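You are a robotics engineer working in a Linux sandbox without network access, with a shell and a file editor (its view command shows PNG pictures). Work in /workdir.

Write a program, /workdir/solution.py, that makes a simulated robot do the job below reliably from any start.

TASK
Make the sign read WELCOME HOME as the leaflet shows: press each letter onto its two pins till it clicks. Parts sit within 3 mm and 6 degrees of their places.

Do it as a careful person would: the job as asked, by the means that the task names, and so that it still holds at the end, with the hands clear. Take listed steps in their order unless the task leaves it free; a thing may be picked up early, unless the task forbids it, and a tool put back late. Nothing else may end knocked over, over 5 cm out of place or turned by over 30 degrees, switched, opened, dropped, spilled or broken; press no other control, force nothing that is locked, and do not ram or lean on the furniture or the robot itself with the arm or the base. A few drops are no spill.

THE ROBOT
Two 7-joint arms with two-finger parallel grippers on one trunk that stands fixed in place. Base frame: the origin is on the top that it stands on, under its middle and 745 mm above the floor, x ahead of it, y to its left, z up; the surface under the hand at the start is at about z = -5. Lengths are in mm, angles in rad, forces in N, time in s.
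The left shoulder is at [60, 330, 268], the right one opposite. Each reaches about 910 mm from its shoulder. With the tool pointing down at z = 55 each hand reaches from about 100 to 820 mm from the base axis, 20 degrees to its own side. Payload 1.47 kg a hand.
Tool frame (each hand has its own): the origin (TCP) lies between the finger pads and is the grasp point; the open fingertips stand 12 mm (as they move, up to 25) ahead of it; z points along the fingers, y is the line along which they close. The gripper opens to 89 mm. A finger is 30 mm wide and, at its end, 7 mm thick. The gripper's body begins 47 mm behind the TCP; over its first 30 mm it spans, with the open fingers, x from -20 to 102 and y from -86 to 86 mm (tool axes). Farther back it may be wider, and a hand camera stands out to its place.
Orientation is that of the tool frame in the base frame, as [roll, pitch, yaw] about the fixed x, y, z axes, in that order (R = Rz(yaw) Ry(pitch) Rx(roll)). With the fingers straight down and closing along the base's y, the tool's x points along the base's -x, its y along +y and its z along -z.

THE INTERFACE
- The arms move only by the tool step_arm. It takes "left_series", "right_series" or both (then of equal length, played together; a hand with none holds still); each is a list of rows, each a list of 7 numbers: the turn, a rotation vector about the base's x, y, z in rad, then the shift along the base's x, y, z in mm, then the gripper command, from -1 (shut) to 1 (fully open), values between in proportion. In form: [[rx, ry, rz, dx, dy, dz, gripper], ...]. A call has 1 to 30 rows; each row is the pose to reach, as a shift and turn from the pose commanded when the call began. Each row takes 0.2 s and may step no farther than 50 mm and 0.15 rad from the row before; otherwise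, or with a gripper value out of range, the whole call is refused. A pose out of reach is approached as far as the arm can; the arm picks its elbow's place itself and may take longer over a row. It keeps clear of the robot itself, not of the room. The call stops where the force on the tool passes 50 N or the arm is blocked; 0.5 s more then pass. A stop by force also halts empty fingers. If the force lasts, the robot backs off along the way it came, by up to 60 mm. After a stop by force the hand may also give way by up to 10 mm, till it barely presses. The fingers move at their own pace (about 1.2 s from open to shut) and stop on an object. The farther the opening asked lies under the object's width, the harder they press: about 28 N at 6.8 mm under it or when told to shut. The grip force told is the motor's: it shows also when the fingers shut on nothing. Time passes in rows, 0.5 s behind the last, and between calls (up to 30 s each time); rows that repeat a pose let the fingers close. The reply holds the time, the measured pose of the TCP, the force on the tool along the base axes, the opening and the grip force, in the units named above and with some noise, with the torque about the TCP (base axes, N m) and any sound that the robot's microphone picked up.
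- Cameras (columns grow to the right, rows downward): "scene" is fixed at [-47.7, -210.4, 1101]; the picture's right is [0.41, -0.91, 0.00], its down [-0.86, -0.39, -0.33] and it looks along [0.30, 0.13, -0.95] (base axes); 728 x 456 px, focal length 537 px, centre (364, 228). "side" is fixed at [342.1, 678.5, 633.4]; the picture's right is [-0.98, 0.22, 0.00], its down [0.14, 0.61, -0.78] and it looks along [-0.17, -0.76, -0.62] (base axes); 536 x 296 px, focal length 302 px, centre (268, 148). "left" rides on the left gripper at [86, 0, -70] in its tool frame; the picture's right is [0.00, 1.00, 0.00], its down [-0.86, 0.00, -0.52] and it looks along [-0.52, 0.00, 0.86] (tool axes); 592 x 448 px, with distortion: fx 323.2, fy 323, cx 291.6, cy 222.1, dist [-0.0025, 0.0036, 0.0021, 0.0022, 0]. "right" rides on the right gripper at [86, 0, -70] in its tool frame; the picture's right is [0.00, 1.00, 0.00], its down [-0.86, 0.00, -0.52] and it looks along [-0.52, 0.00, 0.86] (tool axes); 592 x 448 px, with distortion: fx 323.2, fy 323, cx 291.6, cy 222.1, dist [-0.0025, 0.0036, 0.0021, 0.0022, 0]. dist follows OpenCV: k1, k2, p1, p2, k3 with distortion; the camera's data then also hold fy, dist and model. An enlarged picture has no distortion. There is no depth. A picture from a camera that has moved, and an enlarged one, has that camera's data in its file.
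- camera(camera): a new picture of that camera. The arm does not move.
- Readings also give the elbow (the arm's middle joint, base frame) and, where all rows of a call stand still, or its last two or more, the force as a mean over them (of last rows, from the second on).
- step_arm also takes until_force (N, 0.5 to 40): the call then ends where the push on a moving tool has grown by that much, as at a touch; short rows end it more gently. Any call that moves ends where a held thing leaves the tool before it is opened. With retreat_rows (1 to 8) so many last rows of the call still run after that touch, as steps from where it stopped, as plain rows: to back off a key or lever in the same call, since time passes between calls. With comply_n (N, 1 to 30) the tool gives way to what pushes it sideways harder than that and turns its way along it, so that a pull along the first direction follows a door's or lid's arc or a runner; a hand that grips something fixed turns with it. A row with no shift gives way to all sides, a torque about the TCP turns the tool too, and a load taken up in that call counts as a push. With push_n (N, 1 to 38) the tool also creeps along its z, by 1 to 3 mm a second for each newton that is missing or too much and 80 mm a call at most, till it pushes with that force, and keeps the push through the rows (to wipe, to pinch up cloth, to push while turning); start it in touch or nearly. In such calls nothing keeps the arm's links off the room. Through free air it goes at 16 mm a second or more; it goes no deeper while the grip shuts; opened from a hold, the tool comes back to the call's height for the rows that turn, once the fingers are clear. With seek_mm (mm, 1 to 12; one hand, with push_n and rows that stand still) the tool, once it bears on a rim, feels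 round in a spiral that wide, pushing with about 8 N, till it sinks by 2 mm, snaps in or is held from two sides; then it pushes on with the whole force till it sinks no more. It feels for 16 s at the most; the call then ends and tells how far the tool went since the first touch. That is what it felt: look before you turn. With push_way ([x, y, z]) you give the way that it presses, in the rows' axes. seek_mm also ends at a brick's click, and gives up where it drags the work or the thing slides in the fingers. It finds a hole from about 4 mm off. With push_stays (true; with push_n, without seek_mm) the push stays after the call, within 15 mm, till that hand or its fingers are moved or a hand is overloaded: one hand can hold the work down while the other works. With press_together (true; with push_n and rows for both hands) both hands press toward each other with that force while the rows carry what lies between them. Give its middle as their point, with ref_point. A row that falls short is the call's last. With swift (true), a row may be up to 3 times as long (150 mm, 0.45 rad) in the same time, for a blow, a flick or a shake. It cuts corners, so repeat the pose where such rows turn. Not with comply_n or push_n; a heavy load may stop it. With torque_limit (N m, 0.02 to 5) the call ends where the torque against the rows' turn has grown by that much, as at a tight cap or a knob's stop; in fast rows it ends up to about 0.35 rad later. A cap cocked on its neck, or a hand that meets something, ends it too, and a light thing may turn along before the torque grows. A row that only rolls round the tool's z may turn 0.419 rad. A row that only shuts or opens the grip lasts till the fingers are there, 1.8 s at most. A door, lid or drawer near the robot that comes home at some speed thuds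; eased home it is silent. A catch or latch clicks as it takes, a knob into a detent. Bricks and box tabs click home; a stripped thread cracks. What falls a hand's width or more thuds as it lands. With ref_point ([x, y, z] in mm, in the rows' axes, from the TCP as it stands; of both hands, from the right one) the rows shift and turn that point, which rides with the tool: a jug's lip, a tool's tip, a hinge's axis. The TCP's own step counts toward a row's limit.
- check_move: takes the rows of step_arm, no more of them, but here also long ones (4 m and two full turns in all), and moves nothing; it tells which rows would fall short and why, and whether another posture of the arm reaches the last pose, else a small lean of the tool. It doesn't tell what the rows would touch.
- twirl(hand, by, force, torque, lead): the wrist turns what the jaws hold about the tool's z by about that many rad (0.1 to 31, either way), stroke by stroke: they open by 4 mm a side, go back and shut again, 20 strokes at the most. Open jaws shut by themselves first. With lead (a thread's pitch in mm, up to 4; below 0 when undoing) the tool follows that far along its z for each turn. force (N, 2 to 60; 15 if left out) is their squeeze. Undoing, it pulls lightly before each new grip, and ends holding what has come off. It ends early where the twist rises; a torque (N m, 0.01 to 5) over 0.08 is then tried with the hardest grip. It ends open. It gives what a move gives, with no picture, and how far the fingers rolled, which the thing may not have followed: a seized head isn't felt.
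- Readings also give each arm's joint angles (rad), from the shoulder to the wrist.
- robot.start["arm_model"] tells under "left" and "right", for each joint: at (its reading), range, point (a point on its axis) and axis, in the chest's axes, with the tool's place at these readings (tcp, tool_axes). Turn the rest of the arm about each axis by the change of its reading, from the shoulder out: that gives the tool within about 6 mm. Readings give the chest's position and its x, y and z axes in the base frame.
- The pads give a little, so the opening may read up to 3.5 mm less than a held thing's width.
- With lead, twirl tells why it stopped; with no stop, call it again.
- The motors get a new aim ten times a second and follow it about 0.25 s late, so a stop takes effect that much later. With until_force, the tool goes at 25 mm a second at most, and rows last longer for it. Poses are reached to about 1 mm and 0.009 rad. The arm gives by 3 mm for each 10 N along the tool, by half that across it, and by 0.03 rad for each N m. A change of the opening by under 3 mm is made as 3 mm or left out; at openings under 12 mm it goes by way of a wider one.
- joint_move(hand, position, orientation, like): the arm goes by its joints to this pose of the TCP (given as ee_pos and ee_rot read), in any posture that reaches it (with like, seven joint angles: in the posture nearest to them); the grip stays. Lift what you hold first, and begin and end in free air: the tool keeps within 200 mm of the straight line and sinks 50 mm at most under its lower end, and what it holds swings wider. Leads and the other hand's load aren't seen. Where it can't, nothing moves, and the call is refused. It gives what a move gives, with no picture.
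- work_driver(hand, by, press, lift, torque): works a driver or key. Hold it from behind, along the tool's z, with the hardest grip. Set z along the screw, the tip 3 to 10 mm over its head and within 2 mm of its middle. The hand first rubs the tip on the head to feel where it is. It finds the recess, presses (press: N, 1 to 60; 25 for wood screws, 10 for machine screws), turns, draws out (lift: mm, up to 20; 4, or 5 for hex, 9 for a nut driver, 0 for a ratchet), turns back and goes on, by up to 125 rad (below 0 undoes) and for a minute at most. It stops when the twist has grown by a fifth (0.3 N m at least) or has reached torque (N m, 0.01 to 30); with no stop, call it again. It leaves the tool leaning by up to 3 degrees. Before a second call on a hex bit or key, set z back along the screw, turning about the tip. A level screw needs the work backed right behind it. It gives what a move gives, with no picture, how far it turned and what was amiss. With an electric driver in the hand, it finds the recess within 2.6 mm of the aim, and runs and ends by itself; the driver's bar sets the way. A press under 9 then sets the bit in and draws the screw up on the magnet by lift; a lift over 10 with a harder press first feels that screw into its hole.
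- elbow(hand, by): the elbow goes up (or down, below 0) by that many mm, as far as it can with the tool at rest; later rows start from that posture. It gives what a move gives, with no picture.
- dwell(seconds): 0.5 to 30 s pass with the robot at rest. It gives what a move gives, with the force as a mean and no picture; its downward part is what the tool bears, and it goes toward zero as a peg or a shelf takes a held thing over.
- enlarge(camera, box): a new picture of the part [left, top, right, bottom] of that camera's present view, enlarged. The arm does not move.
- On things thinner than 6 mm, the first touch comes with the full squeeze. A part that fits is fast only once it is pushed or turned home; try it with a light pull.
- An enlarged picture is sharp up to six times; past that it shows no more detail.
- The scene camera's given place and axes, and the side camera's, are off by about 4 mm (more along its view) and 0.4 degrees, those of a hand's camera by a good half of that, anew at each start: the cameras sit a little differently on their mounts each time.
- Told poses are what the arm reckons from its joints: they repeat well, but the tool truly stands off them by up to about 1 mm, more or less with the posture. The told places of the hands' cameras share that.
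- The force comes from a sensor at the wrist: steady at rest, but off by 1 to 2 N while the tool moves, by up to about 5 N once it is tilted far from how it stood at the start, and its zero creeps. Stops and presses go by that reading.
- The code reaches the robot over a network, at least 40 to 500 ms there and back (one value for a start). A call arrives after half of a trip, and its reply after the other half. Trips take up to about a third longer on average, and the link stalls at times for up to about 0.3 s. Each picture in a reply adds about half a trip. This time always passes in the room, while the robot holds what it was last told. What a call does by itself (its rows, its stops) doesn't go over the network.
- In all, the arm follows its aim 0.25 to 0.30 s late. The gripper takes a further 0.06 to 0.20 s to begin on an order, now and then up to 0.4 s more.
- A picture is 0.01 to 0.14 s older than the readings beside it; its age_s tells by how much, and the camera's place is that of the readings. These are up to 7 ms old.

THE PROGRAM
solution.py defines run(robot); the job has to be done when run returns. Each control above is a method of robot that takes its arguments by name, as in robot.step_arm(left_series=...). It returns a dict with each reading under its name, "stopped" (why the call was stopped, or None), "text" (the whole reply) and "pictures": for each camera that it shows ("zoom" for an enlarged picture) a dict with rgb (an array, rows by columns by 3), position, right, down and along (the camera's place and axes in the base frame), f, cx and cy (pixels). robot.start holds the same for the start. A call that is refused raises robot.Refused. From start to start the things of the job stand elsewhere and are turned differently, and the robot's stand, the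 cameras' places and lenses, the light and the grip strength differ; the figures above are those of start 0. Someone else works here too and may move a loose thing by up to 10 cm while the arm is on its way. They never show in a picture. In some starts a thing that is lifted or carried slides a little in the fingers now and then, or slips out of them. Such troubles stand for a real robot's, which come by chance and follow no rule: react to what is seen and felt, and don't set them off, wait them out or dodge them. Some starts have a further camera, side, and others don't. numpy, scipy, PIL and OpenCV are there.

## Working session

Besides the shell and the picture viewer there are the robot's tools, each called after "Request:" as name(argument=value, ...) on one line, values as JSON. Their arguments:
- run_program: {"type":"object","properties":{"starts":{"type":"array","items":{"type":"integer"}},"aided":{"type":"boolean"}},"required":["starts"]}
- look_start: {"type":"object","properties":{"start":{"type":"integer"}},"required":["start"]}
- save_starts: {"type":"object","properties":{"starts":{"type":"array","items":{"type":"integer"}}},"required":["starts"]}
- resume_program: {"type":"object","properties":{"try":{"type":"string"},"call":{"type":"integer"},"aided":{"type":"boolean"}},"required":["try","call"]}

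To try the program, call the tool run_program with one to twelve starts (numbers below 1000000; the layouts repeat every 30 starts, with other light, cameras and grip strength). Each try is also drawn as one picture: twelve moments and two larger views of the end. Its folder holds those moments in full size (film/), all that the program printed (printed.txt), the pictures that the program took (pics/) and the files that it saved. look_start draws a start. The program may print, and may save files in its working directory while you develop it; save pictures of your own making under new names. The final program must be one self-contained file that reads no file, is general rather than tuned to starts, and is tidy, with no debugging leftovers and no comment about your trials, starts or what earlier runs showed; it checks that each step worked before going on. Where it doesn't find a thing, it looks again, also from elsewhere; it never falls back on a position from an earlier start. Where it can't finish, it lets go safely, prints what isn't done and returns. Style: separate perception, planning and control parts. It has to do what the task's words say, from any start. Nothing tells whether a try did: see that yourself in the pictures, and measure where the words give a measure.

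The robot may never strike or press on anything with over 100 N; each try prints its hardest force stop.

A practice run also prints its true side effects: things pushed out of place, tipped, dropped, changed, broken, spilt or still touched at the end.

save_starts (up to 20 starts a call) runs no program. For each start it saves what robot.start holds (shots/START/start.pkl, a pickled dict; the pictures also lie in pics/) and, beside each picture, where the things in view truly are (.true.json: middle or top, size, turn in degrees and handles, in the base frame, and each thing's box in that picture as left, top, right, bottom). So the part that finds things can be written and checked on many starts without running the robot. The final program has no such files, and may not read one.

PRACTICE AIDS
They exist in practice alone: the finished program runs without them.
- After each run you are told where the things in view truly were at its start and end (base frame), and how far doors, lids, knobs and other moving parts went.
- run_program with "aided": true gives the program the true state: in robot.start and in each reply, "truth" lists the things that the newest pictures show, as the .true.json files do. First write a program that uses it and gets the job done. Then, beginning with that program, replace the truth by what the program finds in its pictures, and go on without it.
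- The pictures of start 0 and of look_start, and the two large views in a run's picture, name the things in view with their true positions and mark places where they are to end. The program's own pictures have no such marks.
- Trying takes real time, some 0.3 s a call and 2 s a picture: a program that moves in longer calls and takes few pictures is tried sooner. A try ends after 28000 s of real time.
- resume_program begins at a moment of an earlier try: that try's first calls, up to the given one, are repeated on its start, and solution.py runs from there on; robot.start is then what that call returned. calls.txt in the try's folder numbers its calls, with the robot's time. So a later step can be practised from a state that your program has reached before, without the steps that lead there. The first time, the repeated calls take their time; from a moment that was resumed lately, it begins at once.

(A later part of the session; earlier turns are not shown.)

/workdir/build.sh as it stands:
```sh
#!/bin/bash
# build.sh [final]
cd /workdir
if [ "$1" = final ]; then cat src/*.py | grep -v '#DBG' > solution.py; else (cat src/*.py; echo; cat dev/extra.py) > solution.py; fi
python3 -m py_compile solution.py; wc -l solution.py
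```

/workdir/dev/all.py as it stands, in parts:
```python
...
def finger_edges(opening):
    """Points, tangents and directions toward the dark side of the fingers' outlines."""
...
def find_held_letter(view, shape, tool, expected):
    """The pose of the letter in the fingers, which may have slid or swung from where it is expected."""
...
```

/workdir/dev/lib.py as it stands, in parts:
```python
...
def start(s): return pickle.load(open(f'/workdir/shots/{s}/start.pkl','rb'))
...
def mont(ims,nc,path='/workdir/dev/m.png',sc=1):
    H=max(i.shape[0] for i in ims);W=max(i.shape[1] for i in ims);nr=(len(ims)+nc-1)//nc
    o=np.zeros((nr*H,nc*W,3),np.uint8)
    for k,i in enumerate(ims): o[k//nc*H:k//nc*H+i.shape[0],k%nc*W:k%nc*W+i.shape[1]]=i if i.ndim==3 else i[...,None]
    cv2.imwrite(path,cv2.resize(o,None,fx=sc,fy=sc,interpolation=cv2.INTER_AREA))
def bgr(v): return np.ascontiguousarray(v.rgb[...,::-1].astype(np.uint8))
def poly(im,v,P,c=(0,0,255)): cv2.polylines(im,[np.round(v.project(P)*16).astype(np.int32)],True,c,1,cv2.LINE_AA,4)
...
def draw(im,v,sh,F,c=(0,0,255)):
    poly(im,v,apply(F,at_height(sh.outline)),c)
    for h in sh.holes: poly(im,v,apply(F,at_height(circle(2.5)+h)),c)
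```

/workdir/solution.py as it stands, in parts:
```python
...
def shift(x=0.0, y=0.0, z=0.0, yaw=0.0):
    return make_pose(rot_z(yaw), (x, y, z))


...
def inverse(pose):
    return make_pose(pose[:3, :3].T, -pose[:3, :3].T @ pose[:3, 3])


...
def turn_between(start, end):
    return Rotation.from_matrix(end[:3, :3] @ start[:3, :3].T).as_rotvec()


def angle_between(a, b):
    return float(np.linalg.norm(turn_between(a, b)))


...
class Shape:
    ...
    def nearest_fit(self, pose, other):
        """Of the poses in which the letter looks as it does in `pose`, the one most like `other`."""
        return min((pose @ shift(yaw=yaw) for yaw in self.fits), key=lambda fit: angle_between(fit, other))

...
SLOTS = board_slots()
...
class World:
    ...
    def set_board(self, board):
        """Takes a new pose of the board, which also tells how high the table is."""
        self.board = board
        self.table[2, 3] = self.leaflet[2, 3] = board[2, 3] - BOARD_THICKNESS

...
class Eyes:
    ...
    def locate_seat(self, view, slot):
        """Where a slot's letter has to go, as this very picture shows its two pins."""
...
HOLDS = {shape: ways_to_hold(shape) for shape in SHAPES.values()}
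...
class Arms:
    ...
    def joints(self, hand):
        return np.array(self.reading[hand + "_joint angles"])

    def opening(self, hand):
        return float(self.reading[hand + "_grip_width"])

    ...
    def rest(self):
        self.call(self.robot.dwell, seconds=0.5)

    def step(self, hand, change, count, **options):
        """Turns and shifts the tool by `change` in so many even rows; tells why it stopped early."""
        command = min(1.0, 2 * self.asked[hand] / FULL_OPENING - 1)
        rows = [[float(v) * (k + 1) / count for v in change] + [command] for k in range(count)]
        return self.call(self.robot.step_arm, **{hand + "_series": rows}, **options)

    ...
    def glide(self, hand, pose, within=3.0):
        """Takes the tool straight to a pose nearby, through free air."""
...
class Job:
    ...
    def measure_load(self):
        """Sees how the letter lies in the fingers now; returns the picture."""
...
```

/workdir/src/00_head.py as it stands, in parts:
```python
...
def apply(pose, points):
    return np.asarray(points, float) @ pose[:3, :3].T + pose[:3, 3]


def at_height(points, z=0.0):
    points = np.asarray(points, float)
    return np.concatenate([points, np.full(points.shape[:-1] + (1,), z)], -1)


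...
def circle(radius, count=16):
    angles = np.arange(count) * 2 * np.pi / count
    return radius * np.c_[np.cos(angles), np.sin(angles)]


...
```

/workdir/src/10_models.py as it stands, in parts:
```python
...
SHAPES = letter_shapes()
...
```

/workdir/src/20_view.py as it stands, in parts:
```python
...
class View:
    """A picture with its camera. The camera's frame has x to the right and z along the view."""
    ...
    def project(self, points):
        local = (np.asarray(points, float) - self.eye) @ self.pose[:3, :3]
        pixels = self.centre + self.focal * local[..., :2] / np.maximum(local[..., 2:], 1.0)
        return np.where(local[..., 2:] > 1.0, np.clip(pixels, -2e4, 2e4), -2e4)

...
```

```bash
cd /workdir && grep -v '   jm' runs/008_start22/printed.txt | cut -c1-200 | head -150; ls runs/008_start22/pics | grep zoom | grep png | tr '\n' ' '
```

```text
locate 22 22
board [305.89 -66.39   8.74] -89.32712769524939 leaflet [ 598.49 -124.42   -7.26] ['E', 'E', 'L', 'M', 'M', 'C', 'H', 'O', 'O', 'E', 'W']
SLOT W 12.4
 pick [ 323.88 -519.79   11.46] 141 right Grip(x=0, y=-5.5, across=False, width=38.5, cost=0.0, in_notch=True) lean 0.0 play 14.0 cost 2.2 0.9
  seen False [ 318.46 -514.16    6.5 ] 0.98 0.004
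 pick [ 318.46 -514.16    6.5 ] 141 right Grip(x=-18.6, y=0, across=False, width=49.4, cost=1.0, in_notch=False) lean 0.0 play 14.0 cost 2.7 0.0
  seen False [ 318.62 -514.24    6.41] 0.98 0.003
  grip 50.0 49.4 27.5 F [-0.3, 0.0, 0.3] off [ 0.18 -0.02  0.45]
 mount 0.1
  held 0.66 [ 0.54  0.05 -0.14] [ 0.04 -1.06 -0.69] w 50.0
  seat 7 7 miss [0.12 0.06] moved [-1.99  2.49 -1.31] 0.21
  above [  0.13   0.25   0.08   0.36   0.27 -13.17]
  down [0.06 0.47 0.43] [-0.5, 0.1, 1.2]
  heard snap
  pressed [ 0.06 -0.23  3.23] [-0.9, 0.2, 0.6] True
SLOT E 56.1
 pick [113.48 -86.98   9.15] 156 left Grip(x=-4, y=0, across=False, width=49.4, cost=0.0, in_notch=False) lean 0.0 play 14.0 cost 0.6 0.0
  seen False [110.1  -87.88   8.06] 1.0 0.001
  grip 50.0 49.4 28.0 F [0.3, 0.1, 0.4] off [-0.43 -0.08 -0.03]
 mount 0.0
  held 0.66 [ 0.83  0.33 -4.32] [ 0.04  1.46 -0.19] w 50.0
  seat 7 7 miss [0.15 0.12] moved [ 1.38 -0.67  0.12] -0.26
  above [  0.26  -0.16   0.29   0.43   0.15 -13.35]
  down [ 0.03  0.05 -0.65] [0.3, 0.9, 1.0]
  heard snap
  pressed [0.03 1.15 6.45] [-7.5, 5.3, 22.1] False
SLOT L 97.0
 pick [ 438.11 -256.      9.98] -17 left Grip(x=-5, y=0, across=False, width=49.4, cost=0.0, in_notch=False) lean 0.0 play 14.0 cost 0.7 0.1
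  seen False [ 439.04 -256.03    7.66] 1.0 0.004
  grip 50.0 49.4 27.4 F [0.6, -0.3, 2.1] off [-0.85  0.21 -1.04]
 mount 0.0
  held 0.65 [-0.36  0.62 -1.69] [-0.65  0.11 -0.76] w 50.0
  seat 9 9 miss [0.1  0.15] moved [ 0.56 -0.88  0.06] -0.06
  above [  0.41  -0.26  -0.17   0.04   0.18 -13.61]
  down [-0.26  0.28 -8.61] [-0.2, 0.4, 0.3]
L: it bears on top of its pins
 mount 0.1
  held 0.64 [-0.06 -0.25 -0.61] [-0.17  0.05 -0.05] w 50.0
  seat 10 10 miss [0.12 0.16] moved [-0.06  0.06 -0.2 ] -0.01
  above [  0.06  -0.1   -0.41   0.09   0.39 -12.61]
  down [ 0.09  0.09 -8.51] [0.1, 0.3, 0.7]
L: it bears on top of its pins
 mount 0.0
  held 0.66 [0.08 0.28 0.5 ] [ 0.06 -0.24  0.06] w 50.0
  seat 10 10 miss [0.11 0.15] moved [ 0.11 -0.12  0.38] 0.0
  above [  0.06   0.42  -0.01   0.53   0.71 -13.61]
  down [-0.07  0.41 -8.91] [-0.5, 0.5, 0.2]
L: it bears on top of its pins
 mount 0.0
  held 0.66 [-0.1   0.02  0.02] [0.   0.02 0.  ] w 50.0
  seat 10 10 miss [0.11 0.2 ] moved [ 0.12  0.02 -0.1 ] 0.01
  above [ -0.06   0.13   0.16  -0.17  -0.07 -14.03]
  down [ 0.33  0.13 -8.43] [0.1, 0.1, 0.5]
L: it bears on top of its pins
 mount 0.0
  held 0.65 [ 0.16 -0.11 -0.33] [ 0.04  0.05 -0.06] w 50.0
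  seat 9 9 miss [0.11 0.17] moved [-0.05 -0.02 -0.04] -0.02
  above [ -0.17   0.12   0.09  -0.01   0.38 -13.64]
  down [ 0.39 -0.02 -8.04] [-0.4, 0.2, 0.5]
L: it bears on top of its pins
 mount 0.0
  held 0.66 [-0.03 -0.21  0.03] [-0.09 -0.08  0.11] w 50.0
  seat 9 9 miss [0.12 0.21] moved [-0.01 -0.01 -0.04] -0.01
  above [ -0.08  -0.03   0.02   0.07  -0.38 -13.7 ]
  down [ 0.77  0.02 -7.7 ] [-0.2, 0.2, 0.7]
L: it bears on top of its pins
 mount 0.0
  held 0.65 [-0.11  0.38  0.19] [ 0.21 -0.04  0.14] w 50.0
  seat 9 9 miss [0.12 0.2 ] moved [-0.    0.04  0.02] 0.01
  above [  0.14  -0.33  -0.11   0.35   0.85 -13.66]
  down [ 0.35 -0.25 -0.46] [0.2, 0.5, 1.0]
  heard snap
  pressed [0.45 0.95 4.84] [1.9, -1.9, -0.3] True
SLOT C 200.9
 pick [409.88 226.5    8.85] -26 right Grip(x=-2, y=0, across=False, width=49.4, cost=0.0, in_notch=False) lean 0.0 play 14.0 cost 0.8 0.1
  seen False [407.79 227.49   6.05] 1.0 0.004
  grip 50.0 49.4 28.3 F [0.2, 0.3, 0.0] off [-0.45 -0.23 -0.15]
 mount 0.1
  held 0.81 [-0.6  -0.4  -0.38] [ 0.13  0.31 -0.47] w 50.0
  seat 5 5 miss [0.04 0.03] moved [-1.25  0.6  -0.85] 0.54
  above [ -0.03   0.22   0.25   0.03   0.23 -14.54]
  down [-0.07 -0.07 -7.84] [-0.3, -0.1, 0.1]
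C: it bears on top of its pins
 mount 0.0
  held 0.8 [-0.08  0.07 -0.33] [-0.23  0.2   0.27] w 50.0
  seat 5 5 miss [0.05 0.04] moved [-0.09  0.11 -0.19] 0.01
  above [ -0.22  -0.31   0.28  -0.06   0.09 -13.51]
  down [ 0.04 -0.31 -7.11] [-0.1, 0.1, -0.1]
C: it bears on top of its pins
 mount 0.1
  held 0.76 [-0.19  0.26  0.39] [-0.05 -0.11  0.11] w 50.0
  seat 5 5 miss [0.03 0.04] moved [0.03 0.28 0.09] 0.01
  above [  0.11   0.23   0.    -0.49  -0.45 -14.61]
  down [-0.19  0.05 -7.81] [-0.2, 0.1, 0.3]
C: it bears on top of its pins
 mount 0.1
  held 0.75 [ 0.03  0.02 -0.11] [ 0.11  0.07 -0.06] w 50.0
  seat 5 5 miss [0.04 0.03] moved [ 0.21 -0.06 -0.03] -0.01
  above [  0.04   0.06   0.05  -0.08  -0.36 -13.54]
  down [-0.18 -0.06 -0.44] [-0.2, 0.2, 0.4]
  heard snap
  pressed [ 0.32 -0.26  2.26] [-0.7, 0.0, 0.8] True
SLOT O 277.7
 pick [275.18 210.54  11.16] 71 right Grip(x=0, y=0, across=False, width=49.4, cost=0.0, in_notch=False) lean 0.0 play 14.0 cost 0.9 0.0
  seen False [266.09 214.17   6.01] 0.9 0.004
  grip 50.0 49.4 27.7 F [0.0, 0.3, 0.1] off [-0.04  0.09  0.12]
 mount 0.2
  held 0.92 [ 0.71 -0.02  0.22] [ 0.39  0.57 -0.31] w 50.0
  seat 3 3 miss [0.01 0.05] moved [-0.24 -2.    0.3 ] -0.28
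  STOP 297.6 stopped in row 4 (right hand): the held thing left the tool; the commanded pose is now the measured one
  STOP 301.5 stopped in row 1 (right hand): the force on the tool passed its limit at 60 N (the readings are from after the stop); the commanded pose is now the measured one
O: stopped in row 1 (right hand): the force on the tool passed its limit at 60 N (the readings are from after the stop); the commanded pose is now the measured one
 pick [ 239.6  -422.05    5.96] -82 right Grip(x=0, y=0, across=False, width=49.4, cost=0.0, in_notch=False) lean 0.0 play 14.0 cost 5.3 4.5
  seen False [ 239.71 -422.91    5.96] 1.0 0.003
  grip 50.0 49.4 27.2 F [0.0, 0.0, 0.3] off [-0.36  0.69 -0.02]
 mount 0.2
O: the robot refused a move: it found no way there; nothing moved
 mount 0.2
O: the robot refused a move: it found no way there; nothing moved
 mount 0.2
O: the robot refused a move: it found no way there; nothing moved
 mount 0.2
O: the robot refused a move: it found no way there; nothing moved
 mount 0.2
O: the robot refused a move: it found no way there; nothing moved
 mount 0.2
O: the robot refused a move: it found no way there; nothing moved
 mount 0.2
O: the robot refused a move: it found no way there; nothing moved
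 mount 0.2
O: the robot refused a move: it found no way there; nothing moved
 mount 0.2
O: the robot refused a move: it found no way there; nothing moved
Traceback (most recent call last):
  File "solution.py", line 1633, in run
    job.fill(slot)
    ~~~~~~~~^^^^^^
  File "solution.py", line 1623, in fill
    raise Trouble("too many tries")
<run_path>.Trouble: too many tries
026_zoom.png 055_zoom.png 080_zoom.png 088_zoom.png 100_zoom.png 111_zoom.png 122_zoom.png 133_zoom.png 142_zoom.png 168_zoom.png 179_zoom.png 190_zoom.png 202_zoom.png 223_zoom.png 
```

```bash
cd /workdir && grep -v '   jm' runs/008_start5/printed.txt | cut -c1-200 | head -120; ls runs/008_start5/pics | grep zoom | grep png | tr '\n' ' '; head -30 runs/008_start5/calls.txt | cut -c1-250
```

```text
locate 22 22
board [ 370.69 -126.04   11.6 ] -88.52496728847699 leaflet [ 607.03 -163.3    -4.4 ] ['W', 'O', 'E', 'M', 'E', 'E', 'L', 'M', 'O', 'H', 'C']
SLOT W 14.3
 pick [ 335.58 -482.41   11.9 ] -30 right Grip(x=0, y=-5.5, across=False, width=38.5, cost=0.0, in_notch=True) lean 0.0 play 14.0 cost 1.1 0.0
  seen False [ 334.13 -486.61    9.77] 1.0 0.002
  grip 38.9 38.5 28.0 F [0.0, 0.2, 0.7] off [ 0.47 -0.45 -0.39]
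 mount 0.1
  held 0.72 [-0.31  0.1  -1.53] [-0.77  0.75  0.38] w 38.9
  seat 2 2 miss [0.18 0.18] moved [ 0.74  2.01 -0.79] -0.05
  above [ -0.22  -0.16   0.13   0.86  -0.92 -13.71]
  down [ 0.46 -0.52 -6.81] [-0.2, 0.3, 0.5]
W: it bears on top of its pins
 mount 0.0
  held 0.71 [ 0.17  0.11 -0.11] [ 0.06  0.03 -0.11] w 38.9
  seat 2 2 miss [0.1 0.1] moved [ 0.05  0.16 -0.38] 0.0
  above [  0.18   0.47  -0.28  -0.19   0.1  -12.57]
  down [ 0.21 -0.2  -6.97] [-0.4, -0.1, 0.1]
W: it bears on top of its pins
 mount 0.0
  held 0.72 [ 0.46 -0.47  0.3 ] [-0.17  0.05  0.08] w 38.9
  seat 2 2 miss [0.06 0.06] moved [-0.15 -0.32 -0.25] -0.0
  above [ -0.02  -0.1   -0.12  -0.02   0.06 -14.05]
  down [-0.02  0.26 -8.05] [-0.8, -0.2, 0.2]
W: it bears on top of its pins
 mount 0.1
  held 0.71 [-0.53  0.52 -0.26] [ 0.27  0.05 -0.06] w 38.9
  seat 2 2 miss [0.05 0.05] moved [ 0.18  0.1  -0.18] -0.01
  above [ -0.08   0.11   0.05  -0.49   0.43 -13.54]
  down [ 0.11 -0.07 -0.34] [0.2, 0.1, 1.5]
  heard snap
  pressed [ 0.21 -0.87  3.86] [0.6, 2.2, 0.3] True
SLOT E 80.0
 pick [447.36 157.06  13.24] 67 left Grip(x=-4, y=0, across=False, width=49.4, cost=0.0, in_notch=False) lean 0.0 play 14.0 cost 0.4 0.0
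  seen False [448.   157.66  10.16] 1.0 0.002
  grip 50.2 49.4 27.4 F [0.0, 0.1, 0.3] off [-0.95  1.    0.48]
 mount 0.0
  held 0.67 [ 0.98  0.2  -5.22] [ 0.    1.9  -0.31] w 50.2
  seat 7 7 miss [0.17 0.17] moved [ 0.24 -1.32 -0.3 ] -0.28
  above [  0.16  -0.08   0.35  -0.33   0.03 -13.26]
  down [-0.03  0.03 -7.66] [-0.3, 0.3, 0.1]
E: it bears on top of its pins
 mount 0.1
  held 0.63 [-0.6  -0.12  0.33] [0.03 0.09 0.07] w 50.2
  seat 9 9 miss [0.16 0.1 ] moved [-0.24  0.24  0.08] -0.01
  above [  0.3   -0.05   0.27   0.17   0.09 -13.52]
  down [ 0.17 -0.11 -7.72] [-0.1, 0.1, -0.2]
E: it bears on top of its pins
 mount 0.1
  held 0.64 [0.43 0.38 0.16] [-0.1   0.12 -0.01] w 50.2
  seat 8 8 miss [0.12 0.12] moved [ 0.48 -0.34  0.13] 0.03
  above [ -0.11   0.31   0.07  -0.17   0.5  -13.77]
  down [ 0.33  0.   -7.67] [-0.2, 0.2, -0.2]
E: it bears on top of its pins
 mount 0.1
  held 0.63 [-0.17 -0.4  -0.09] [ 0.07 -0.08  0.07] w 50.2
  seat 9 9 miss [0.15 0.1 ] moved [-0.28  0.12 -0.  ] -0.0
  above [  0.48   0.45  -0.07   0.07  -0.06 -14.37]
  down [ 0.27 -0.26 -7.97] [-0.2, 0.0, 0.0]
E: it bears on top of its pins
 mount 0.1
  held 0.71 [ 0.94 -0.12 -1.07] [-0.31 -0.85 -0.33] w 50.2
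  seat 9 9 miss [0.19 0.12] moved [-0.1   0.05 -0.04] 0.0
  above [  0.02   0.07  -0.13   0.06   0.29 -13.66]
  down [ 0.46  0.59 -0.16] [-0.1, -0.7, 0.8]
  pressed [0.06 1.99 5.94] [-7.2, 3.2, 20.3] False
  NO CLICK
SLOT L 164.6
 pick [ 465.36 -418.01   11.26] -61 right Grip(x=0, y=-14, across=True, width=33.4, cost=0.8, in_notch=False) lean 0.0 play 14.0 cost 3.3 0.3
  seen False [ 461.66 -414.58   10.09] 1.0 0.001
  grip 34.0 33.4 28.2 F [0.2, 0.2, 0.2] off [0.09 0.1  0.44]
 mount 1.1
  held 0.54 [ 0.11  1.47 -3.7 ] [-4.45  0.1  -0.12] w 34.0
L: it does not show in the fingers
 mount 1.1
  held 0.55 [ 0.12  1.36 -3.8 ] [-4.45  0.1  -0.12] w 34.0
  seat 5 5 miss [0.07 0.08] moved [-0.11 -0.42 -0.06] 0.28
  above [ -0.01  -0.04   0.14  -0.52   0.06 -13.49]
  down [-0.02 -0.14 -6.89] [0.2, 0.1, 0.1]
L: it bears on top of its pins
 mount 0.8
  held 0.6 [-0.15  0.44  0.34] [ 0.3   0.01 -0.03] w 34.0
  seat 5 5 miss [0.07 0.07] moved [0.28 0.33 0.15] 0.03
  above [ -0.01  -0.26  -0.25   0.39   1.22 -12.8 ]
  down [-0.41  0.22 -7.4 ] [0.0, 0.0, 0.2]
L: it bears on top of its pins
 mount 0.7
  held 0.6 [-0.1  -0.3   0.06] [ 0.33  0.15 -0.01] w 34.0
  seat 5 5 miss [0.07 0.08] moved [-0.12 -0.12  0.05] 0.01
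  above [ -0.05  -0.04  -0.11  -0.14  -0.57 -13.51]
  down [-0.34 -0.47 -3.71] [0.0, -0.6, 1.3]
  pressed [-0.54 -0.17 -3.51] [-0.7, -1.1, 2.1] True
  NO CLICK
SLOT C 232.2
 pick [348.41 383.87  11.11] 130 left Grip(x=-2, y=0, across=False, width=49.4, cost=0.0, in_notch=False) lean 0.0 play 14.0 cost 1.6 0.5
  seen False [342.06 383.89   9.24] 1.0 0.006
  grip 50.2 49.4 27.1 F [0.0, 0.0, 0.1] off [-0.68 -0.18 -0.04]
 mount 0.0
  held 0.7 [ 0.65  0.14 -0.13] [-0.1  -0.7   0.04] w 50.2
  seat 5 5 miss [0.28 0.15] moved [ 0.11 -1.3  -0.8 ] -0.49
  above [ -0.33   0.04   0.01  -0.2   -0.04 -12.85]
  down [ 0.1  -0.24 -8.65] [-0.3, 0.1, -0.3]
C: it bears on top of its pins
 mount 0.1
  held 0.72 [ 0.23 -0.17 -0.11] [ 0.07 -0.03 -0.12] w 50.2
  seat 5 5 miss [0.26 0.19] moved [-0.02 -0.21 -0.01] -0.0
  above [ -0.29  -0.35   0.18   0.25  -0.03 -13.55]
  down [ 0.25 -0.13 -8.35] [-0.3, 0.3, -0.3]
C: it bears on top of its pins
 mount 0.1
  held 0.74 [-0.35 -0.05 -0.23] [-0.11  0.1   0.01] w 50.2
  seat 5 5 miss [0.26 0.17] moved [-0.02  0.11 -0.17] -0.0
  above [ -0.05  -0.11   0.23   0.67  -0.44 -13.9 ]
  down [ 0.47 -0.24 -8.2 ] [0.0, 0.5, -0.5]
C: it bears on top of its pins
 mount 0.1
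  held 0.72 [0.71 0.11 0.4 ] [ 0.07 -0.01  0.07] w 50.2
  seat 5 5 miss [0.26 0.22] moved [ 0.11 -0.35  0.19] -0.0
  above [  0.13   0.03   0.04  -0.42   0.31 -14.11]
  down [-0.02  0.71 -9.81] [-0.6, 0.5, 0.0]
C: it bears on top of its pins
022_zoom.png 034_zoom.png 043_zoom.png 055_zoom.png 083_zoom.png 095_zoom.png 106_zoom.png 118_zoom.png 126_zoom.png 150_zoom.png 153_zoom.png 164_zoom.png 175_zoom.png 200_zoom.png 208_zoom.png 215_zoom.png 226_zoom.png 237_zoom.png 248_zoom.png 255_zoom.png 266_zoom.png 276_zoom.png 287_zoom.png 1 6.2 s joint_move
2 8.5 s joint_move
3 11.4 s joint_move
4 14.3 s joint_move
5 14.5 s camera
6 16.4 s step_arm
7 19.3 s joint_move
8 19.5 s camera
9 21.1 s step_arm
10 23.2 s step_arm
11 24.7 s step_arm
12 26.2 s step_arm
13 28.9 s joint_move
14 31.2 s joint_move
15 32.2 s joint_move
16 33.4 s dwell
17 33.6 s enlarge
18 35.8 s step_arm
19 36.7 s step_arm
20 37.7 s step_arm
21 38.6 s step_arm
22 39.5 s step_arm
23 41.4 s step_arm
24 42.5 s step_arm
25 44.0 s joint_move
26 45.1 s dwell
27 45.3 s enlarge
28 47.6 s step_arm
29 48.5 s step_arm
30 50.4 s step_arm
```

```bash
cd /workdir && cat runs/008_start22/pics/080_zoom.json; echo; ls runs/008_start22/pics | head -30; cat runs/008_start22/pics/000_left.json
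```

```text
{"position": [346.9, 26.4, 140.4], "right": [1.0, 0.0073, 0.0005], "down": [0.006, -0.8552, 0.5183], "along": [0.0042, -0.5183, -0.8552], "f": 381.4, "cx": 292.5, "cy": 264.3, "age_s": 0.101}
000_left.json
000_left.png
000_right.json
000_right.png
000_scene.json
000_scene.png
000_side.json
000_side.png
004_left.json
004_left.png
012_right.json
012_right.png
015_right.json
015_right.png
026_zoom.json
026_zoom.png
046_left.json
046_left.png
055_zoom.json
055_zoom.png
071_left.json
071_left.png
080_zoom.json
080_zoom.png
088_zoom.json
088_zoom.png
100_zoom.json
100_zoom.png
111_zoom.json
111_zoom.png
{"position": [286.7, 123.7, 387.3], "right": [0.0023, 1.0, -0.0003], "down": [0.8555, -0.0019, 0.5179], "along": [0.5179, -0.0015, -0.8555], "f": 323.2, "cx": 291.6, "cy": 222.1, "fy": 323.0, "dist": [-0.0025, 0.0036, 0.0021, 0.0022, 0], "model": "radial", "age_s": 0.102}
```

View /workdir/runs/008_start22/pics/088_zoom.png

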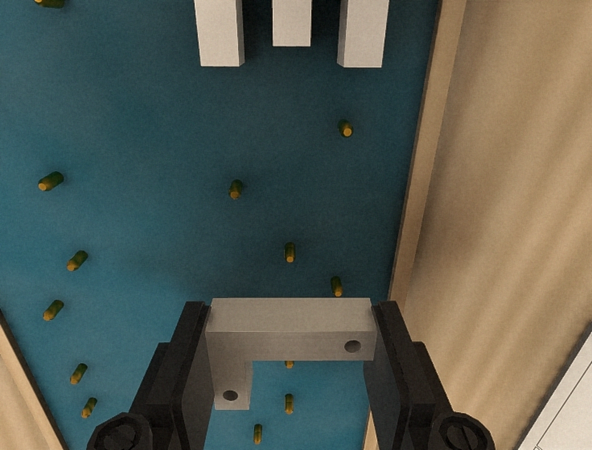

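```bash
cd /workdir && cat dev/extra.py && sed -n '84,90p' runs/008_start22/calls.txt && grep -n enlarge runs/008_start5/calls.txt | tr '\n' ';'; grep -n enlarge runs/008_start22/calls.txt | tr '\n' ';'; tail -5 runs/008_start22/calls.txt; grep -B12 -m1 'refused' runs/008_start22/printed.txt | cut -c1-200; head -20 dev/e2.py
```

```text
np.set_printoptions(precision=2,suppress=True,linewidth=200)
PRESS_OPT={}
84 149.7 s step_arm
85 150.7 s step_arm
86 152.2 s joint_move
87 153.4 s dwell
88 153.9 s enlarge
89 156.2 s step_arm
90 157.2 s step_arm
17:17 33.6 s enlarge;27:27 45.3 s enlarge;34:34 54.4 s enlarge;44:44 65.8 s enlarge;66:66 108.8 s enlarge;76:76 120.3 s enlarge;86:86 131.8 s enlarge;96:96 143.4 s enlarge;103:103 152.0 s enlarge;123:123 191.8 s enlarge;126:126 194.9 s enlarge;136:136 207.6 s enlarge;146:146 219.1 s enlarge;168:168 256.6 s enlarge;175:175 266.6 s enlarge;182:182 275.2 s enlarge;192:192 287.0 s enlarge;202:202 298.5 s enlarge;212:212 310.0 s enlarge;219:219 318.6 s enlarge;229:229 329.8 s enlarge;239:239 341.3 s enlarge;249:249 352.8 s enlarge;19:19 40.6 s enlarge;41:41 81.2 s enlarge;61:61 120.9 s enlarge;68:68 129.8 s enlarge;78:78 141.8 s enlarge;88:88 153.9 s enlarge;97:97 164.9 s enlarge;107:107 176.9 s enlarge;115:115 186.7 s enlarge;138:138 225.4 s enlarge;148:148 238.6 s enlarge;158:158 251.2 s enlarge;169:169 264.1 s enlarge;188:188 295.4 s enlarge;199 312.0 s camera
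200 313.4 s step_arm
201 315.6 s step_arm
202 317.9 s step_arm
203 319.4 s step_arm
   jm right [ 348. -167.   69.] [ 0.52 -0.15 -0.    2.73 -0.    0.56 -1.08] off 0.01 dq 1.05 t 294.0
  held 0.92 [ 0.71 -0.02  0.22] [ 0.39  0.57 -0.31] w 50.0
  seat 3 3 miss [0.01 0.05] moved [-0.24 -2.    0.3 ] -0.28
  STOP 297.6 stopped in row 4 (right hand): the held thing left the tool; the commanded pose is now the measured one
  STOP 301.5 stopped in row 1 (right hand): the force on the tool passed its limit at 60 N (the readings are from after the stop); the commanded pose is now the measured one
O: stopped in row 1 (right hand): the force on the tool passed its limit at 60 N (the readings are from after the stop); the commanded pose is now the measured one
 pick [ 239.6  -422.05    5.96] -82 right Grip(x=0, y=0, across=False, width=49.4, cost=0.0, in_notch=False) lean 0.0 play 14.0 cost 5.3 4.5
   jm right [ 491. -273.  141.] [-0.69 -0.2   0.65  2.69 -1.27 -0.09 -0.38] off 0.03 dq 1.28 t 309.2
   jm right [ 240. -422.   68.] [-1.94 -0.37  1.22  2.71 -2.55 -0.65  0.2 ] off 0.02 dq 1.29 t 311.8
  seen False [ 239.71 -422.91    5.96] 1.0 0.003
  grip 50.0 49.4 27.2 F [0.0, 0.0, 0.3] off [-0.36  0.69 -0.02]
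 mount 0.2
O: the robot refused a move: it found no way there; nothing moved
def toolp(d,h): return make_pose(Rotation.from_euler('xyz',d[h+'_ee_rot']).as_matrix(),d[h+'_ee_pos'])
def run(robot):
    x=X(robot);h='left';G=lambda w:w/44.45-1
    x.last=robot.dwell(seconds=.5)
    x.go(h,[261.7,18.1,55],g=G(31));x.rel(h,[0,0,0],n=2)
    x.rel(h,[0,0,-12],n=6,until_force=3,tag='touch');x.pic(h,'p0',[146,140,446,400])
    for i in range(8):
        r=x.rel(h,[0,0,-2],n=1,tag=f'{i}')
        if abs(r[h+'_wrist_force'][2])>34:break
    x.pic(h,'p1',[146,140,446,400])
    x.rel(h,[0,0,20],n=2)
    x.rel(h,[0,0,-12],n=6,until_force=3,tag='touch')
    r=x.rel(h,[0,0,0],n=6,push_n=36,tag='push');print(r['left_mean force'])
    x.rel(h,[0,0,10],n=2)
    x.rel(h,[0,0,-12],n=6,until_force=3,tag='touch')
    r=x.rel(h,[0,0,0],n=6,push_n=36,comply_n=3,tag='push comply');print(r['left_mean force'])
    x.rel(h,[0,0,10],n=2)
    x.rel(h,[0,0,-30],n=15,until_force=36,tag='until')
    x.last=robot.dwell(seconds=.5);x.show(h)
    x.rel(h,[0,0,60],n=3)
```

```bash
cd /workdir && cat > dev/e3.py <<'EOF'
import pickle
class Fake: pass
def run(robot):
    t=robot.start.get('time_s')
    real=robot.start
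    S,k,hand,B=CASE
    robot.start=pickle.load(open(f'/workdir/shots/{S}/start.pkl','rb'))
    job=Job(robot);arms=job.arms;w=job.world
    w.set_board(shift(*B[:3],np.radians(B[3])));w.filled=SLOTS[:k];slot=SLOTS[k]
    arms.rest();arms.asked[hand]=0
    T=arms.tool(hand)
    hs=[h for h in HOLDS[slot.shape] if h.hand==hand and abs(h.grip.width-arms.opening(hand))<2]
    job.load=min(hs,key=lambda h:h.cost+10*min(angle_between(w.seat(slot)@shift(yaw=y)@h.tool,T) for y in slot.shape.fits))
    seat=job.eyes.locate_seat(job.measure_load(),slot)
    pics=[robot.enlarge(camera=hand,box=b)['pictures']['zoom'] for b in ([46,0,546,380],[186,215,406,381],[166,40,426,237])]
    tool=slot.shape.nearest_fit(seat,arms.tool(hand)@inverse(job.load.tool))@job.load.tool
    out=dict(pics=pics,hover=arms.tool(hand),target=tool,corr=job.eyes.corrections[hand],load=job.load.tool,seat=seat)
    def show(tag):
        r=arms.reading;R=tool[:3,:3]
        print(tag,'off',(inverse(tool)@arms.tool(hand))[:3,3],'rot',np.degrees(R.T@turn_between(tool,arms.tool(hand))),'F',R.T@r[hand+'_wrist_force'],'T',R.T@r[hand+'_torque'],r['time_s'],(r['stopped'] or '')[:60],{k:v for k,v in r.items() if 'went' in k or 'heard' in k})
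    arms.glide(hand,shift(z=22)@tool)
    def above(dx,dy):
        arms.glide(hand,shift(z=13.5)@tool@shift(dx,dy),.4);show(f'above {dx} {dy}')
    def up(): arms.step(hand,[0,0,0,0,0,tool[2,3]+13.5-arms.tool(hand)[2,3]],3)
    def down(**o): arms.step(hand,[0,0,0,0,0,tool[2,3]+2-arms.tool(hand)[2,3]],6,**o);show('   down '+str(o))
    above(0,0);down(until_force=14)
    if arms.tool(hand)[2,3]>tool[2,3]+4:
        up();above(0,0);down(until_force=14,comply_n=1.5)
    for a in ((1,0),(0,1)):
        for d in (.8,.8,-1.6,-.8,-.8,1.6):
            arms.step(hand,np.r_[0,0,0,tool[:3,:2]@a*d],1);show('   probe')
    up()
    for dx,dy in ((.9,0),(-.9,0),(0,.9),(0,-.9)):
        for o in (dict(until_force=14),dict(until_force=14,comply_n=1.5)):
            above(dx,dy);down(**o);up()
    above(1.5,1.5)
    arms.step(hand,np.zeros(6),2,push_n=9,seek_mm=4);show('seek');print(arms.reading['text'][:900])
    pickle.dump(out,open('out.pkl','wb'))
EOF
./build.sh; (echo "CASE=(22,2,'left',(305.9,-65,8,-89.3))"; cat dev/e3.py) >> solution.py
```

```text
1636 solution.py
```

Request:
resume_program(try="008_start22", call=60)

```text
start 22: the program ran to its end; ended at 203 s after 60 calls; force stops 0; side effects: wl l2 is still touched; picture: runs/009_start22/film.png
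truly, at the start (base frame, mm): sign board middle [305.0, -66.0, 5.0], turned -89.0 degrees; wooden w letter middle [319.0, -515.0, 0.0], turned 141.0 degrees; wooden e letter middle [110.0, -87.0, 0.0], turned 157.0 degrees; wooden l letter middle [440.0, -256.0, 0.0], turned -17.0 degrees; wooden c letter middle [409.0, 227.0, 0.0], turned -26.0 degrees; wooden o letter middle [240.0, -423.0, 0.0], turned 98.0 degrees; wooden m letter middle [527.0, 168.0, 0.0], turned -8.0 degrees; wooden e letter middle [352.0, -427.0, 0.0], turned 15.0 degrees; wooden h letter middle [529.0, 330.0, 0.0], turned -7.0 degrees; wooden o letter middle [267.0, 215.0, 0.0], turned 71.0 degrees; wooden m letter middle [544.0, -413.0, 0.0], turned 86.0 degrees; wooden e letter middle [246.0, 395.0, 0.0], turned -77.0 degrees; sign leaflet middle [597.0, -124.0, 124.0], turned -93.0 degrees
truly, at the end (base frame, mm): sign board middle [305.0, -65.0, 5.0], turned -89.0 degrees; wooden w letter middle [343.0, 97.0, 16.0], turned -88.0 degrees; wooden e letter middle [345.0, 37.0, 16.0], turned -89.0 degrees; wooden l letter middle [346.0, -11.0, 16.0], turned -89.0 degrees; wooden c letter middle [409.0, 227.0, 0.0], turned -26.0 degrees; wooden o letter middle [240.0, -423.0, 0.0], turned 98.0 degrees; wooden m letter middle [527.0, 168.0, 0.0], turned -8.0 degrees; wooden e letter middle [352.0, -427.0, 0.0], turned 15.0 degrees; wooden h letter middle [529.0, 330.0, 0.0], turned -7.0 degrees; wooden o letter middle [267.0, 215.0, 0.0], turned 71.0 degrees; wooden m letter middle [544.0, -413.0, 0.0], turned 86.0 degrees; wooden e letter middle [246.0, 395.0, 0.0], turned -77.0 degrees; sign leaflet middle [597.0, -124.0, 124.0], turned -93.0 degrees
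9] rot [-0.08  0.17  0.24] F [0.3  0.11 0.1 ] T [ 0.03 -0.03 -0.  ] 171.9 stopped in row 6 (left hand): the force on the tool changed  {}
above 0 0.9 off [ -0.17   0.59 -13.49] rot [-0.08  0.06  0.36] F [ 0.19  0.41 -0.3 ] T [ 0.06 -0.01 -0.  ] 177.1  {}
   down {'until_force': 14, 'comply_n': 1.5} off [-0.46  0.73 -8.69] rot [0.04 0.17 0.36] F [ 0.5  -0.18 -0.6 ] T [ 0.02 -0.01 -0.01] 179.2 stopped in row 6 (left hand): the force on the tool changed  {}
above 0 -0.9 off [ -0.05  -0.71 -13.61] rot [-0.08  0.06  0.36] F [ 0.19  0.21 -0.2 ] T [ 0.04 -0.03 -0.  ] 181.5  {}
   down {'until_force': 14} off [-0.34 -0.27 -8.8 ] rot [0.04 0.17 0.3 ] F [ 0.59  0.22 -0.7 ] T [ 0.09 -0.03 -0.02] 183.8 stopped in row 6 (left hand): the force on the tool changed  {}
above 0 -0.9 off [ -0.75  -0.72 -13.7 ] rot [ 0.04 -0.23  0.07] F [0.19 0.4  0.  ] T [ 0.08 -0.03 -0.  ] 188.9  {}
   down {'until_force': 14, 'comply_n': 1.5} off [ 0.27 -0.66 -8.31] rot [ 0.15 -0.11  0.18] F [ 0.7   0.02 -0.7 ] T [ 0.1  -0.01  0.01] 191.1 stopped in row 6 (left hand): the force on the tool changed  {}
above 1.5 1.5 off [  1.71   1.23 -13.49] rot [0.21 0.29 0.07] F [ 0.29  0.41 -0.2 ] T [ 0.06 -0.04 -0.01] 196.2  {}
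  heard snap
  STOP 203.2 stopped in row 2 (left hand): it sank and bears again, or is held from two sides; the commanded pose is now the measured one
seek off [ 1.3  -0.75  1.39] rot [ 0.55 -0.11  0.41] F [-1.13  1.18 -0.38] T [ 0.08  0.12 -0.02] 203.2 stopped in row 2 (left hand): it sank and bears again, or is {'the left tool went since the first touch': [-2.0, -0.1, -9.9], 'heard': 'snap'}
time_s: 203.2
left_ee_pos: [345.4, -6.7, 34.1]
left_ee_rot: [3.14, 0.005, 1.586]
left_wrist_force: [1.2, -1.1, 0.4]
left_mean force: [-0.28, 0.0, 6.5]
left_torque: [0.12, 0.08, 0.02]
left_grip_width: 50.0
left_finger_force: 27.3
left_joint angles: [0.89, 0.257, -0.023, 2.36, 0.014, 0.52, 2.443]
left_elbow: [139.9, 233.0, 538.1]
right_ee_pos: [151.2, -563.0, 299.8]
right_ee_rot: [3.141, -0.003, -1.201]
right_wrist_force: [-0.1, 0.1, -0.2]
right_mean force: [-0.15, 0.08, -0.12]
right_torque: [-0.01, -0.02, -0.01]
right_grip_width: 56.0
right_finger_force: 0.0
right_joint angles: [-1.162, -0.81, -0.024, 2.494, -0.017, 1.454, 0.024]
right_elbow: [-11.1, -169.0, 507.9]
left joints allow a turn about the tool's z of: [6.283, -0.698]
the left tool went since the first touch: [-2.0, -0.1, -9.9]
chest position: [-0.0, 0.0, 267.8]
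chest axes: [[1.0, 0.0, 0.0], [0.0, 1.0, 0.0], [0.0, 0.0, 1.0]]
hea
```

```bash
cd /workdir && cut -c1-170 runs/009_start22/printed.txt | head -34
```

```text
  held 0.64 [-0.49  0.42 -2.04] [-0.64  0.17 -0.74] w 50.0
  seat 9 9 miss [0.12 0.17] moved [ 0.06 -0.41 -0.53] -0.15
above 0 0 off [  0.24  -0.   -13.4 ] rot [ 0.04 -0.22 -0.11] F [ 0.49  0.21 -0.3 ] T [ 0.04 -0.06 -0.01] 130.9  {}
   down {'until_force': 14} off [ 0.05  0.13 -8.2 ] rot [ 0.04 -0.22 -0.11] F [ 1.01 -0.66 -1.31] T [ 0.06 -0.05  0.02] 133.1 stopped in row 6 (left hand): the force on t
above 0 0 off [  0.04   0.09 -13.5 ] rot [ 0.04 -0.22 -0.11] F [-0.01  0.3   0.1 ] T [ 0.05  0.01 -0.  ] 134.4  {}
   down {'until_force': 14, 'comply_n': 1.5} off [ 0.25  0.03 -7.6 ] rot [ 0.44 -0.4   0.18] F [ 0.7  -0.18 -0.2 ] T [ 0.05  0.01 -0.  ] 136.6 stopped in row 6 (left hand
   probe off [ 0.75  0.05 -7.9 ] rot [ 0.32 -0.4   0.18] F [ 0.49  0.31 -0.1 ] T [ 0.05 -0.08 -0.01] 137.6  {}
   probe off [ 1.35  0.36 -8.1 ] rot [ 0.44 -0.51  0.18] F [-1.59 -0.63 -0.2 ] T [ 0.03 -0.03  0.02] 138.6  {}
   probe off [ 0.36 -0.07 -7.8 ] rot [ 0.44 -0.34  0.07] F [ 0.1  0.  -0.1] T [ 0.01 -0.01 -0.01] 139.6  {}
   probe off [ 0.05  0.33 -7.8 ] rot [ 0.55 -0.23  0.18] F [ 2.41 -0.53 -1.41] T [0.09 0.05 0.02] 140.5  {}
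   probe off [-0.05  0.33 -7.89] rot [ 0.55 -0.23  0.18] F [ 2.41 -0.53 -1.51] T [0.09 0.06 0.04] 141.5  {}
   probe off [ 0.05  0.33 -7.9 ] rot [ 0.44 -0.4   0.18] F [ 0.7   0.02 -0.5 ] T [0.05 0.04 0.01] 142.4  {}
   probe off [ 0.04  0.43 -7.99] rot [ 0.55 -0.4   0.18] F [-0.26 -1.9  -0.82] T [ 0.09 -0.01 -0.02] 143.4  {}
   probe off [ 0.04  0.53 -7.99] rot [ 0.55 -0.4   0.18] F [-0.25 -2.29 -1.23] T [ 0.08  0.01 -0.03] 144.3  {}
   probe off [ 0.04  0.53 -8.09] rot [ 0.44 -0.46  0.07] F [-0.09 -0.5  -0.31] T [ 0.08  0.01 -0.01] 145.2  {}
   probe off [-0.04 -0.27 -8.3 ] rot [ 0.44 -0.46  0.07] F [ 0.09  0.3  -0.2 ] T [ 0.04  0.01 -0.01] 146.2  {}
   probe off [-0.12 -1.07 -8.31] rot [ 0.27 -0.4   0.07] F [ 1.23  2.65 -2.17] T [-0.03  0.03 -0.02] 148.0  {}
   probe off [-0.33 -0.88 -8.11] rot [ 0.21 -0.4   0.18] F [ 0.56  1.34 -2.69] T [ 0.   -0.    0.01] 149.0  {}
above 0.9 0 off [  1.04  -0.08 -13.6 ] rot [0.15 0.29 0.07] F [0.39 0.41 0.2 ] T [ 0.07 -0.06 -0.  ] 151.3  {}
   down {'until_force': 14} off [ 0.58 -0.51 -3.01] rot [0.04 0.11 0.3 ] F [-2.41  0.46 -0.99] T [ 0.01 -0.04  0.04] 153.2  {}
above 0.9 0 off [  0.64   0.   -13.  ] rot [-0.02 -0.22 -0.34] F [-0.21  0.3  -0.3 ] T [0.05 0.03 0.  ] 156.5  {}
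   down {'until_force': 14, 'comply_n': 1.5} off [ 1.47 -0.65 -7.31] rot [ 0.32 -0.57 -0.22] F [ 3.62 -2.21 -9.44] T [ 0.32 -0.13  0.1 ] 158.4  {}
above -0.9 0 off [ -0.96  -0.03 -13.3 ] rot [0.15 0.29 0.19] F [ 0.29  0.61 -0.09] T [ 0.1  -0.04 -0.  ] 160.8  {}
   down {'until_force': 14} off [-1.26  0.31 -9.09] rot [0.32 0.17 0.18] F [ 0.09  0.31 -0.6 ] T [ 0.07 -0.02 -0.01] 163.1 stopped in row 6 (left hand): the force on the 
above -0.9 0 off [ -1.27   0.26 -13.09] rot [0.32 0.17 0.18] F [0.39 0.61 0.01] T [ 0.09 -0.05 -0.  ] 164.4  {}
   down {'until_force': 14, 'comply_n': 1.5} off [-1.66  0.5  -8.69] rot [0.21 0.06 0.3 ] F [  2.89  -1.11 -11.42] T [ 0.3  -0.01  0.07] 166.4  {}
above 0 0.9 off [ -0.28   0.99 -13.69] rot [-0.25  0.29  0.3 ] F [ 0.19  0.31 -0.2 ] T [ 0.04 -0.02 -0.  ] 169.7  {}
   down {'until_force': 14} off [-0.17  1.03 -8.49] rot [-0.08  0.17  0.24] F [0.3  0.11 0.1 ] T [ 0.03 -0.03 -0.  ] 171.9 stopped in row 6 (left hand): the force on the 
above 0 0.9 off [ -0.17   0.59 -13.49] rot [-0.08  0.06  0.36] F [ 0.19  0.41 -0.3 ] T [ 0.06 -0.01 -0.  ] 177.1  {}
   down {'until_force': 14, 'comply_n': 1.5} off [-0.46  0.73 -8.69] rot [0.04 0.17 0.36] F [ 0.5  -0.18 -0.6 ] T [ 0.02 -0.01 -0.01] 179.2 stopped in row 6 (left hand): 
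above 0 -0.9 off [ -0.05  -0.71 -13.61] rot [-0.08  0.06  0.36] F [ 0.19  0.21 -0.2 ] T [ 0.04 -0.03 -0.  ] 181.5  {}
   down {'until_force': 14} off [-0.34 -0.27 -8.8 ] rot [0.04 0.17 0.3 ] F [ 0.59  0.22 -0.7 ] T [ 0.09 -0.03 -0.02] 183.8 stopped in row 6 (left hand): the force on the 
above 0 -0.9 off [ -0.75  -0.72 -13.7 ] rot [ 0.04 -0.23  0.07] F [0.19 0.4  0.  ] T [ 0.08 -0.03 -0.  ] 188.9  {}
   down {'until_force': 14, 'comply_n': 1.5} off [ 0.27 -0.66 -8.31] rot [ 0.15 -0.11  0.18] F [ 0.7   0.02 -0.7 ] T [ 0.1  -0.01  0.01] 191.1 stopped in row 6 (left hand
```

```bash
cd /workdir/dev && cat > t9.py <<'EOF'
from lib import *
o=pickle.load(open('../runs/009_start22/out.pkl','rb'))
sh=SHAPES['L'];ims=[]
print('corr',o['corr'][:3,3],np.degrees(turn_between(np.eye(4),o['corr'])))
for p in o['pics'][:2]:
    v=View(p,correction=o['corr'])
    P0=o['hover']@inverse(o['load'])
    P,s=find_held_letter(v,sh,o['hover'],P0)
    print(s,(inverse(o['hover'])@P)[:3,3],np.degrees(turn_between(P0,P)),v.focal)
    im=bgr(v);draw(im,v,sh,P);poly(im,v,apply(P,at_height(sh.outline,-16)),(0,255,0))
    pts=finger_edges(50.0)[0]
    for q in v.project(apply(o['hover'],pts)): cv2.circle(im,tuple(np.round(q*16).astype(int)),12,(0,255,255),-1,cv2.LINE_AA,4)
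    ims.append(im)
mont([bgr(v),ims[1]],1,sc=1.6)
EOF
python3 t9.py
```

```text
corr [0.37 0.72 0.56] [0.06 0.05 0.18]
0.6363636363636364 [-4.47  0.41 12.01] [-0.07 -0.05  0.02] 381.4
0.61328125 [-4.35  0.37 11.85] [-0.15 -0.43  0.36] 869.6
```

View /workdir/dev/m.png

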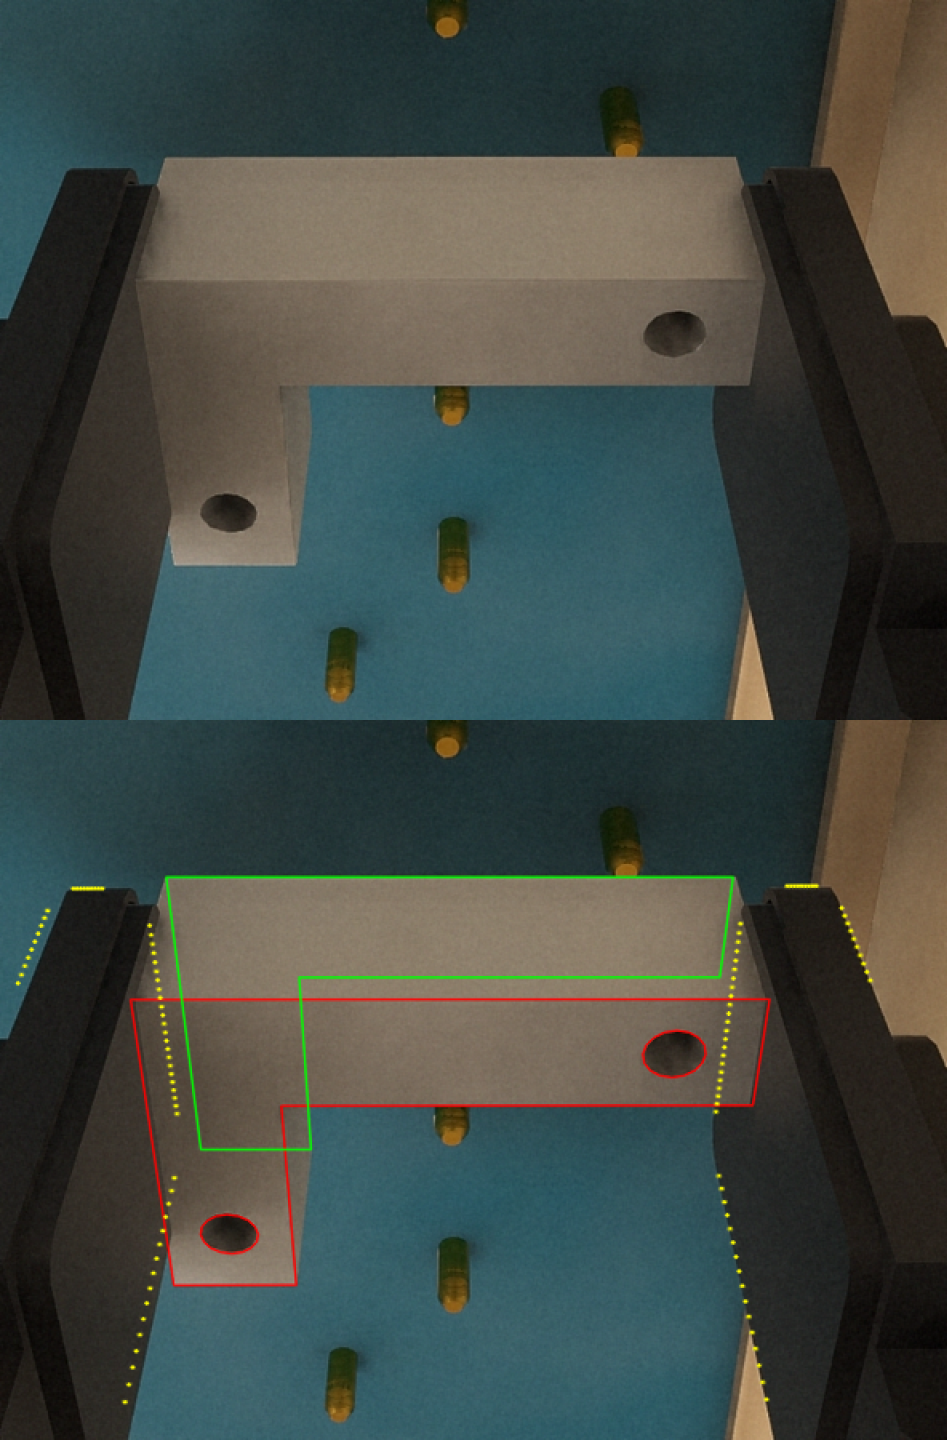

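```bash
cd /workdir && python3 - <<'EOF'
s=open('dev/e3.py').read()
a=s.index("    arms.glide(hand,shift(z=22)@tool)")
s=s[:a]+'''    def above(dx,dy):
        arms.glide(hand,shift(z=13.5)@tool@shift(dx,dy),.4);show(f'above {dx} {dy}')
    def up(): arms.step(hand,[0,0,0,0,0,tool[2,3]+13.5-arms.tool(hand)[2,3]],3)
    def down(**o): arms.step(hand,[0,0,0,0,0,tool[2,3]+3-arms.tool(hand)[2,3]],6,**o);show('   down '+str(o))
    out['seq']=[]
    def snap(tag):
        arms.rest()
        out['seq'].append((tag,arms.tool(hand),arms.joints(hand),robot.enlarge(camera=hand,box=[0,0,592,448])['pictures']['zoom']))
    H=arms.tool(hand);snap('hover')
    arms.glide(hand,shift(*((tool-H)[:2,3]/2))@H);snap('half')
    arms.glide(hand,shift(z=36)@tool);snap('over')
    above(0,0);snap('above');down(until_force=4);snap('touch')
    arms.step(hand,np.zeros(6),2,push_n=6,seek_mm=3);show('seek');snap('in')
    pickle.dump(out,open('out.pkl','wb'))
'''
open('dev/e4.py','w').write(s)
EOF
./build.sh; (echo "CASE=(5,3,'left',(371.5,-126.5,10.2,-88.8))"; cat dev/e4.py) >> solution.py
```

```text
1636 solution.py
```

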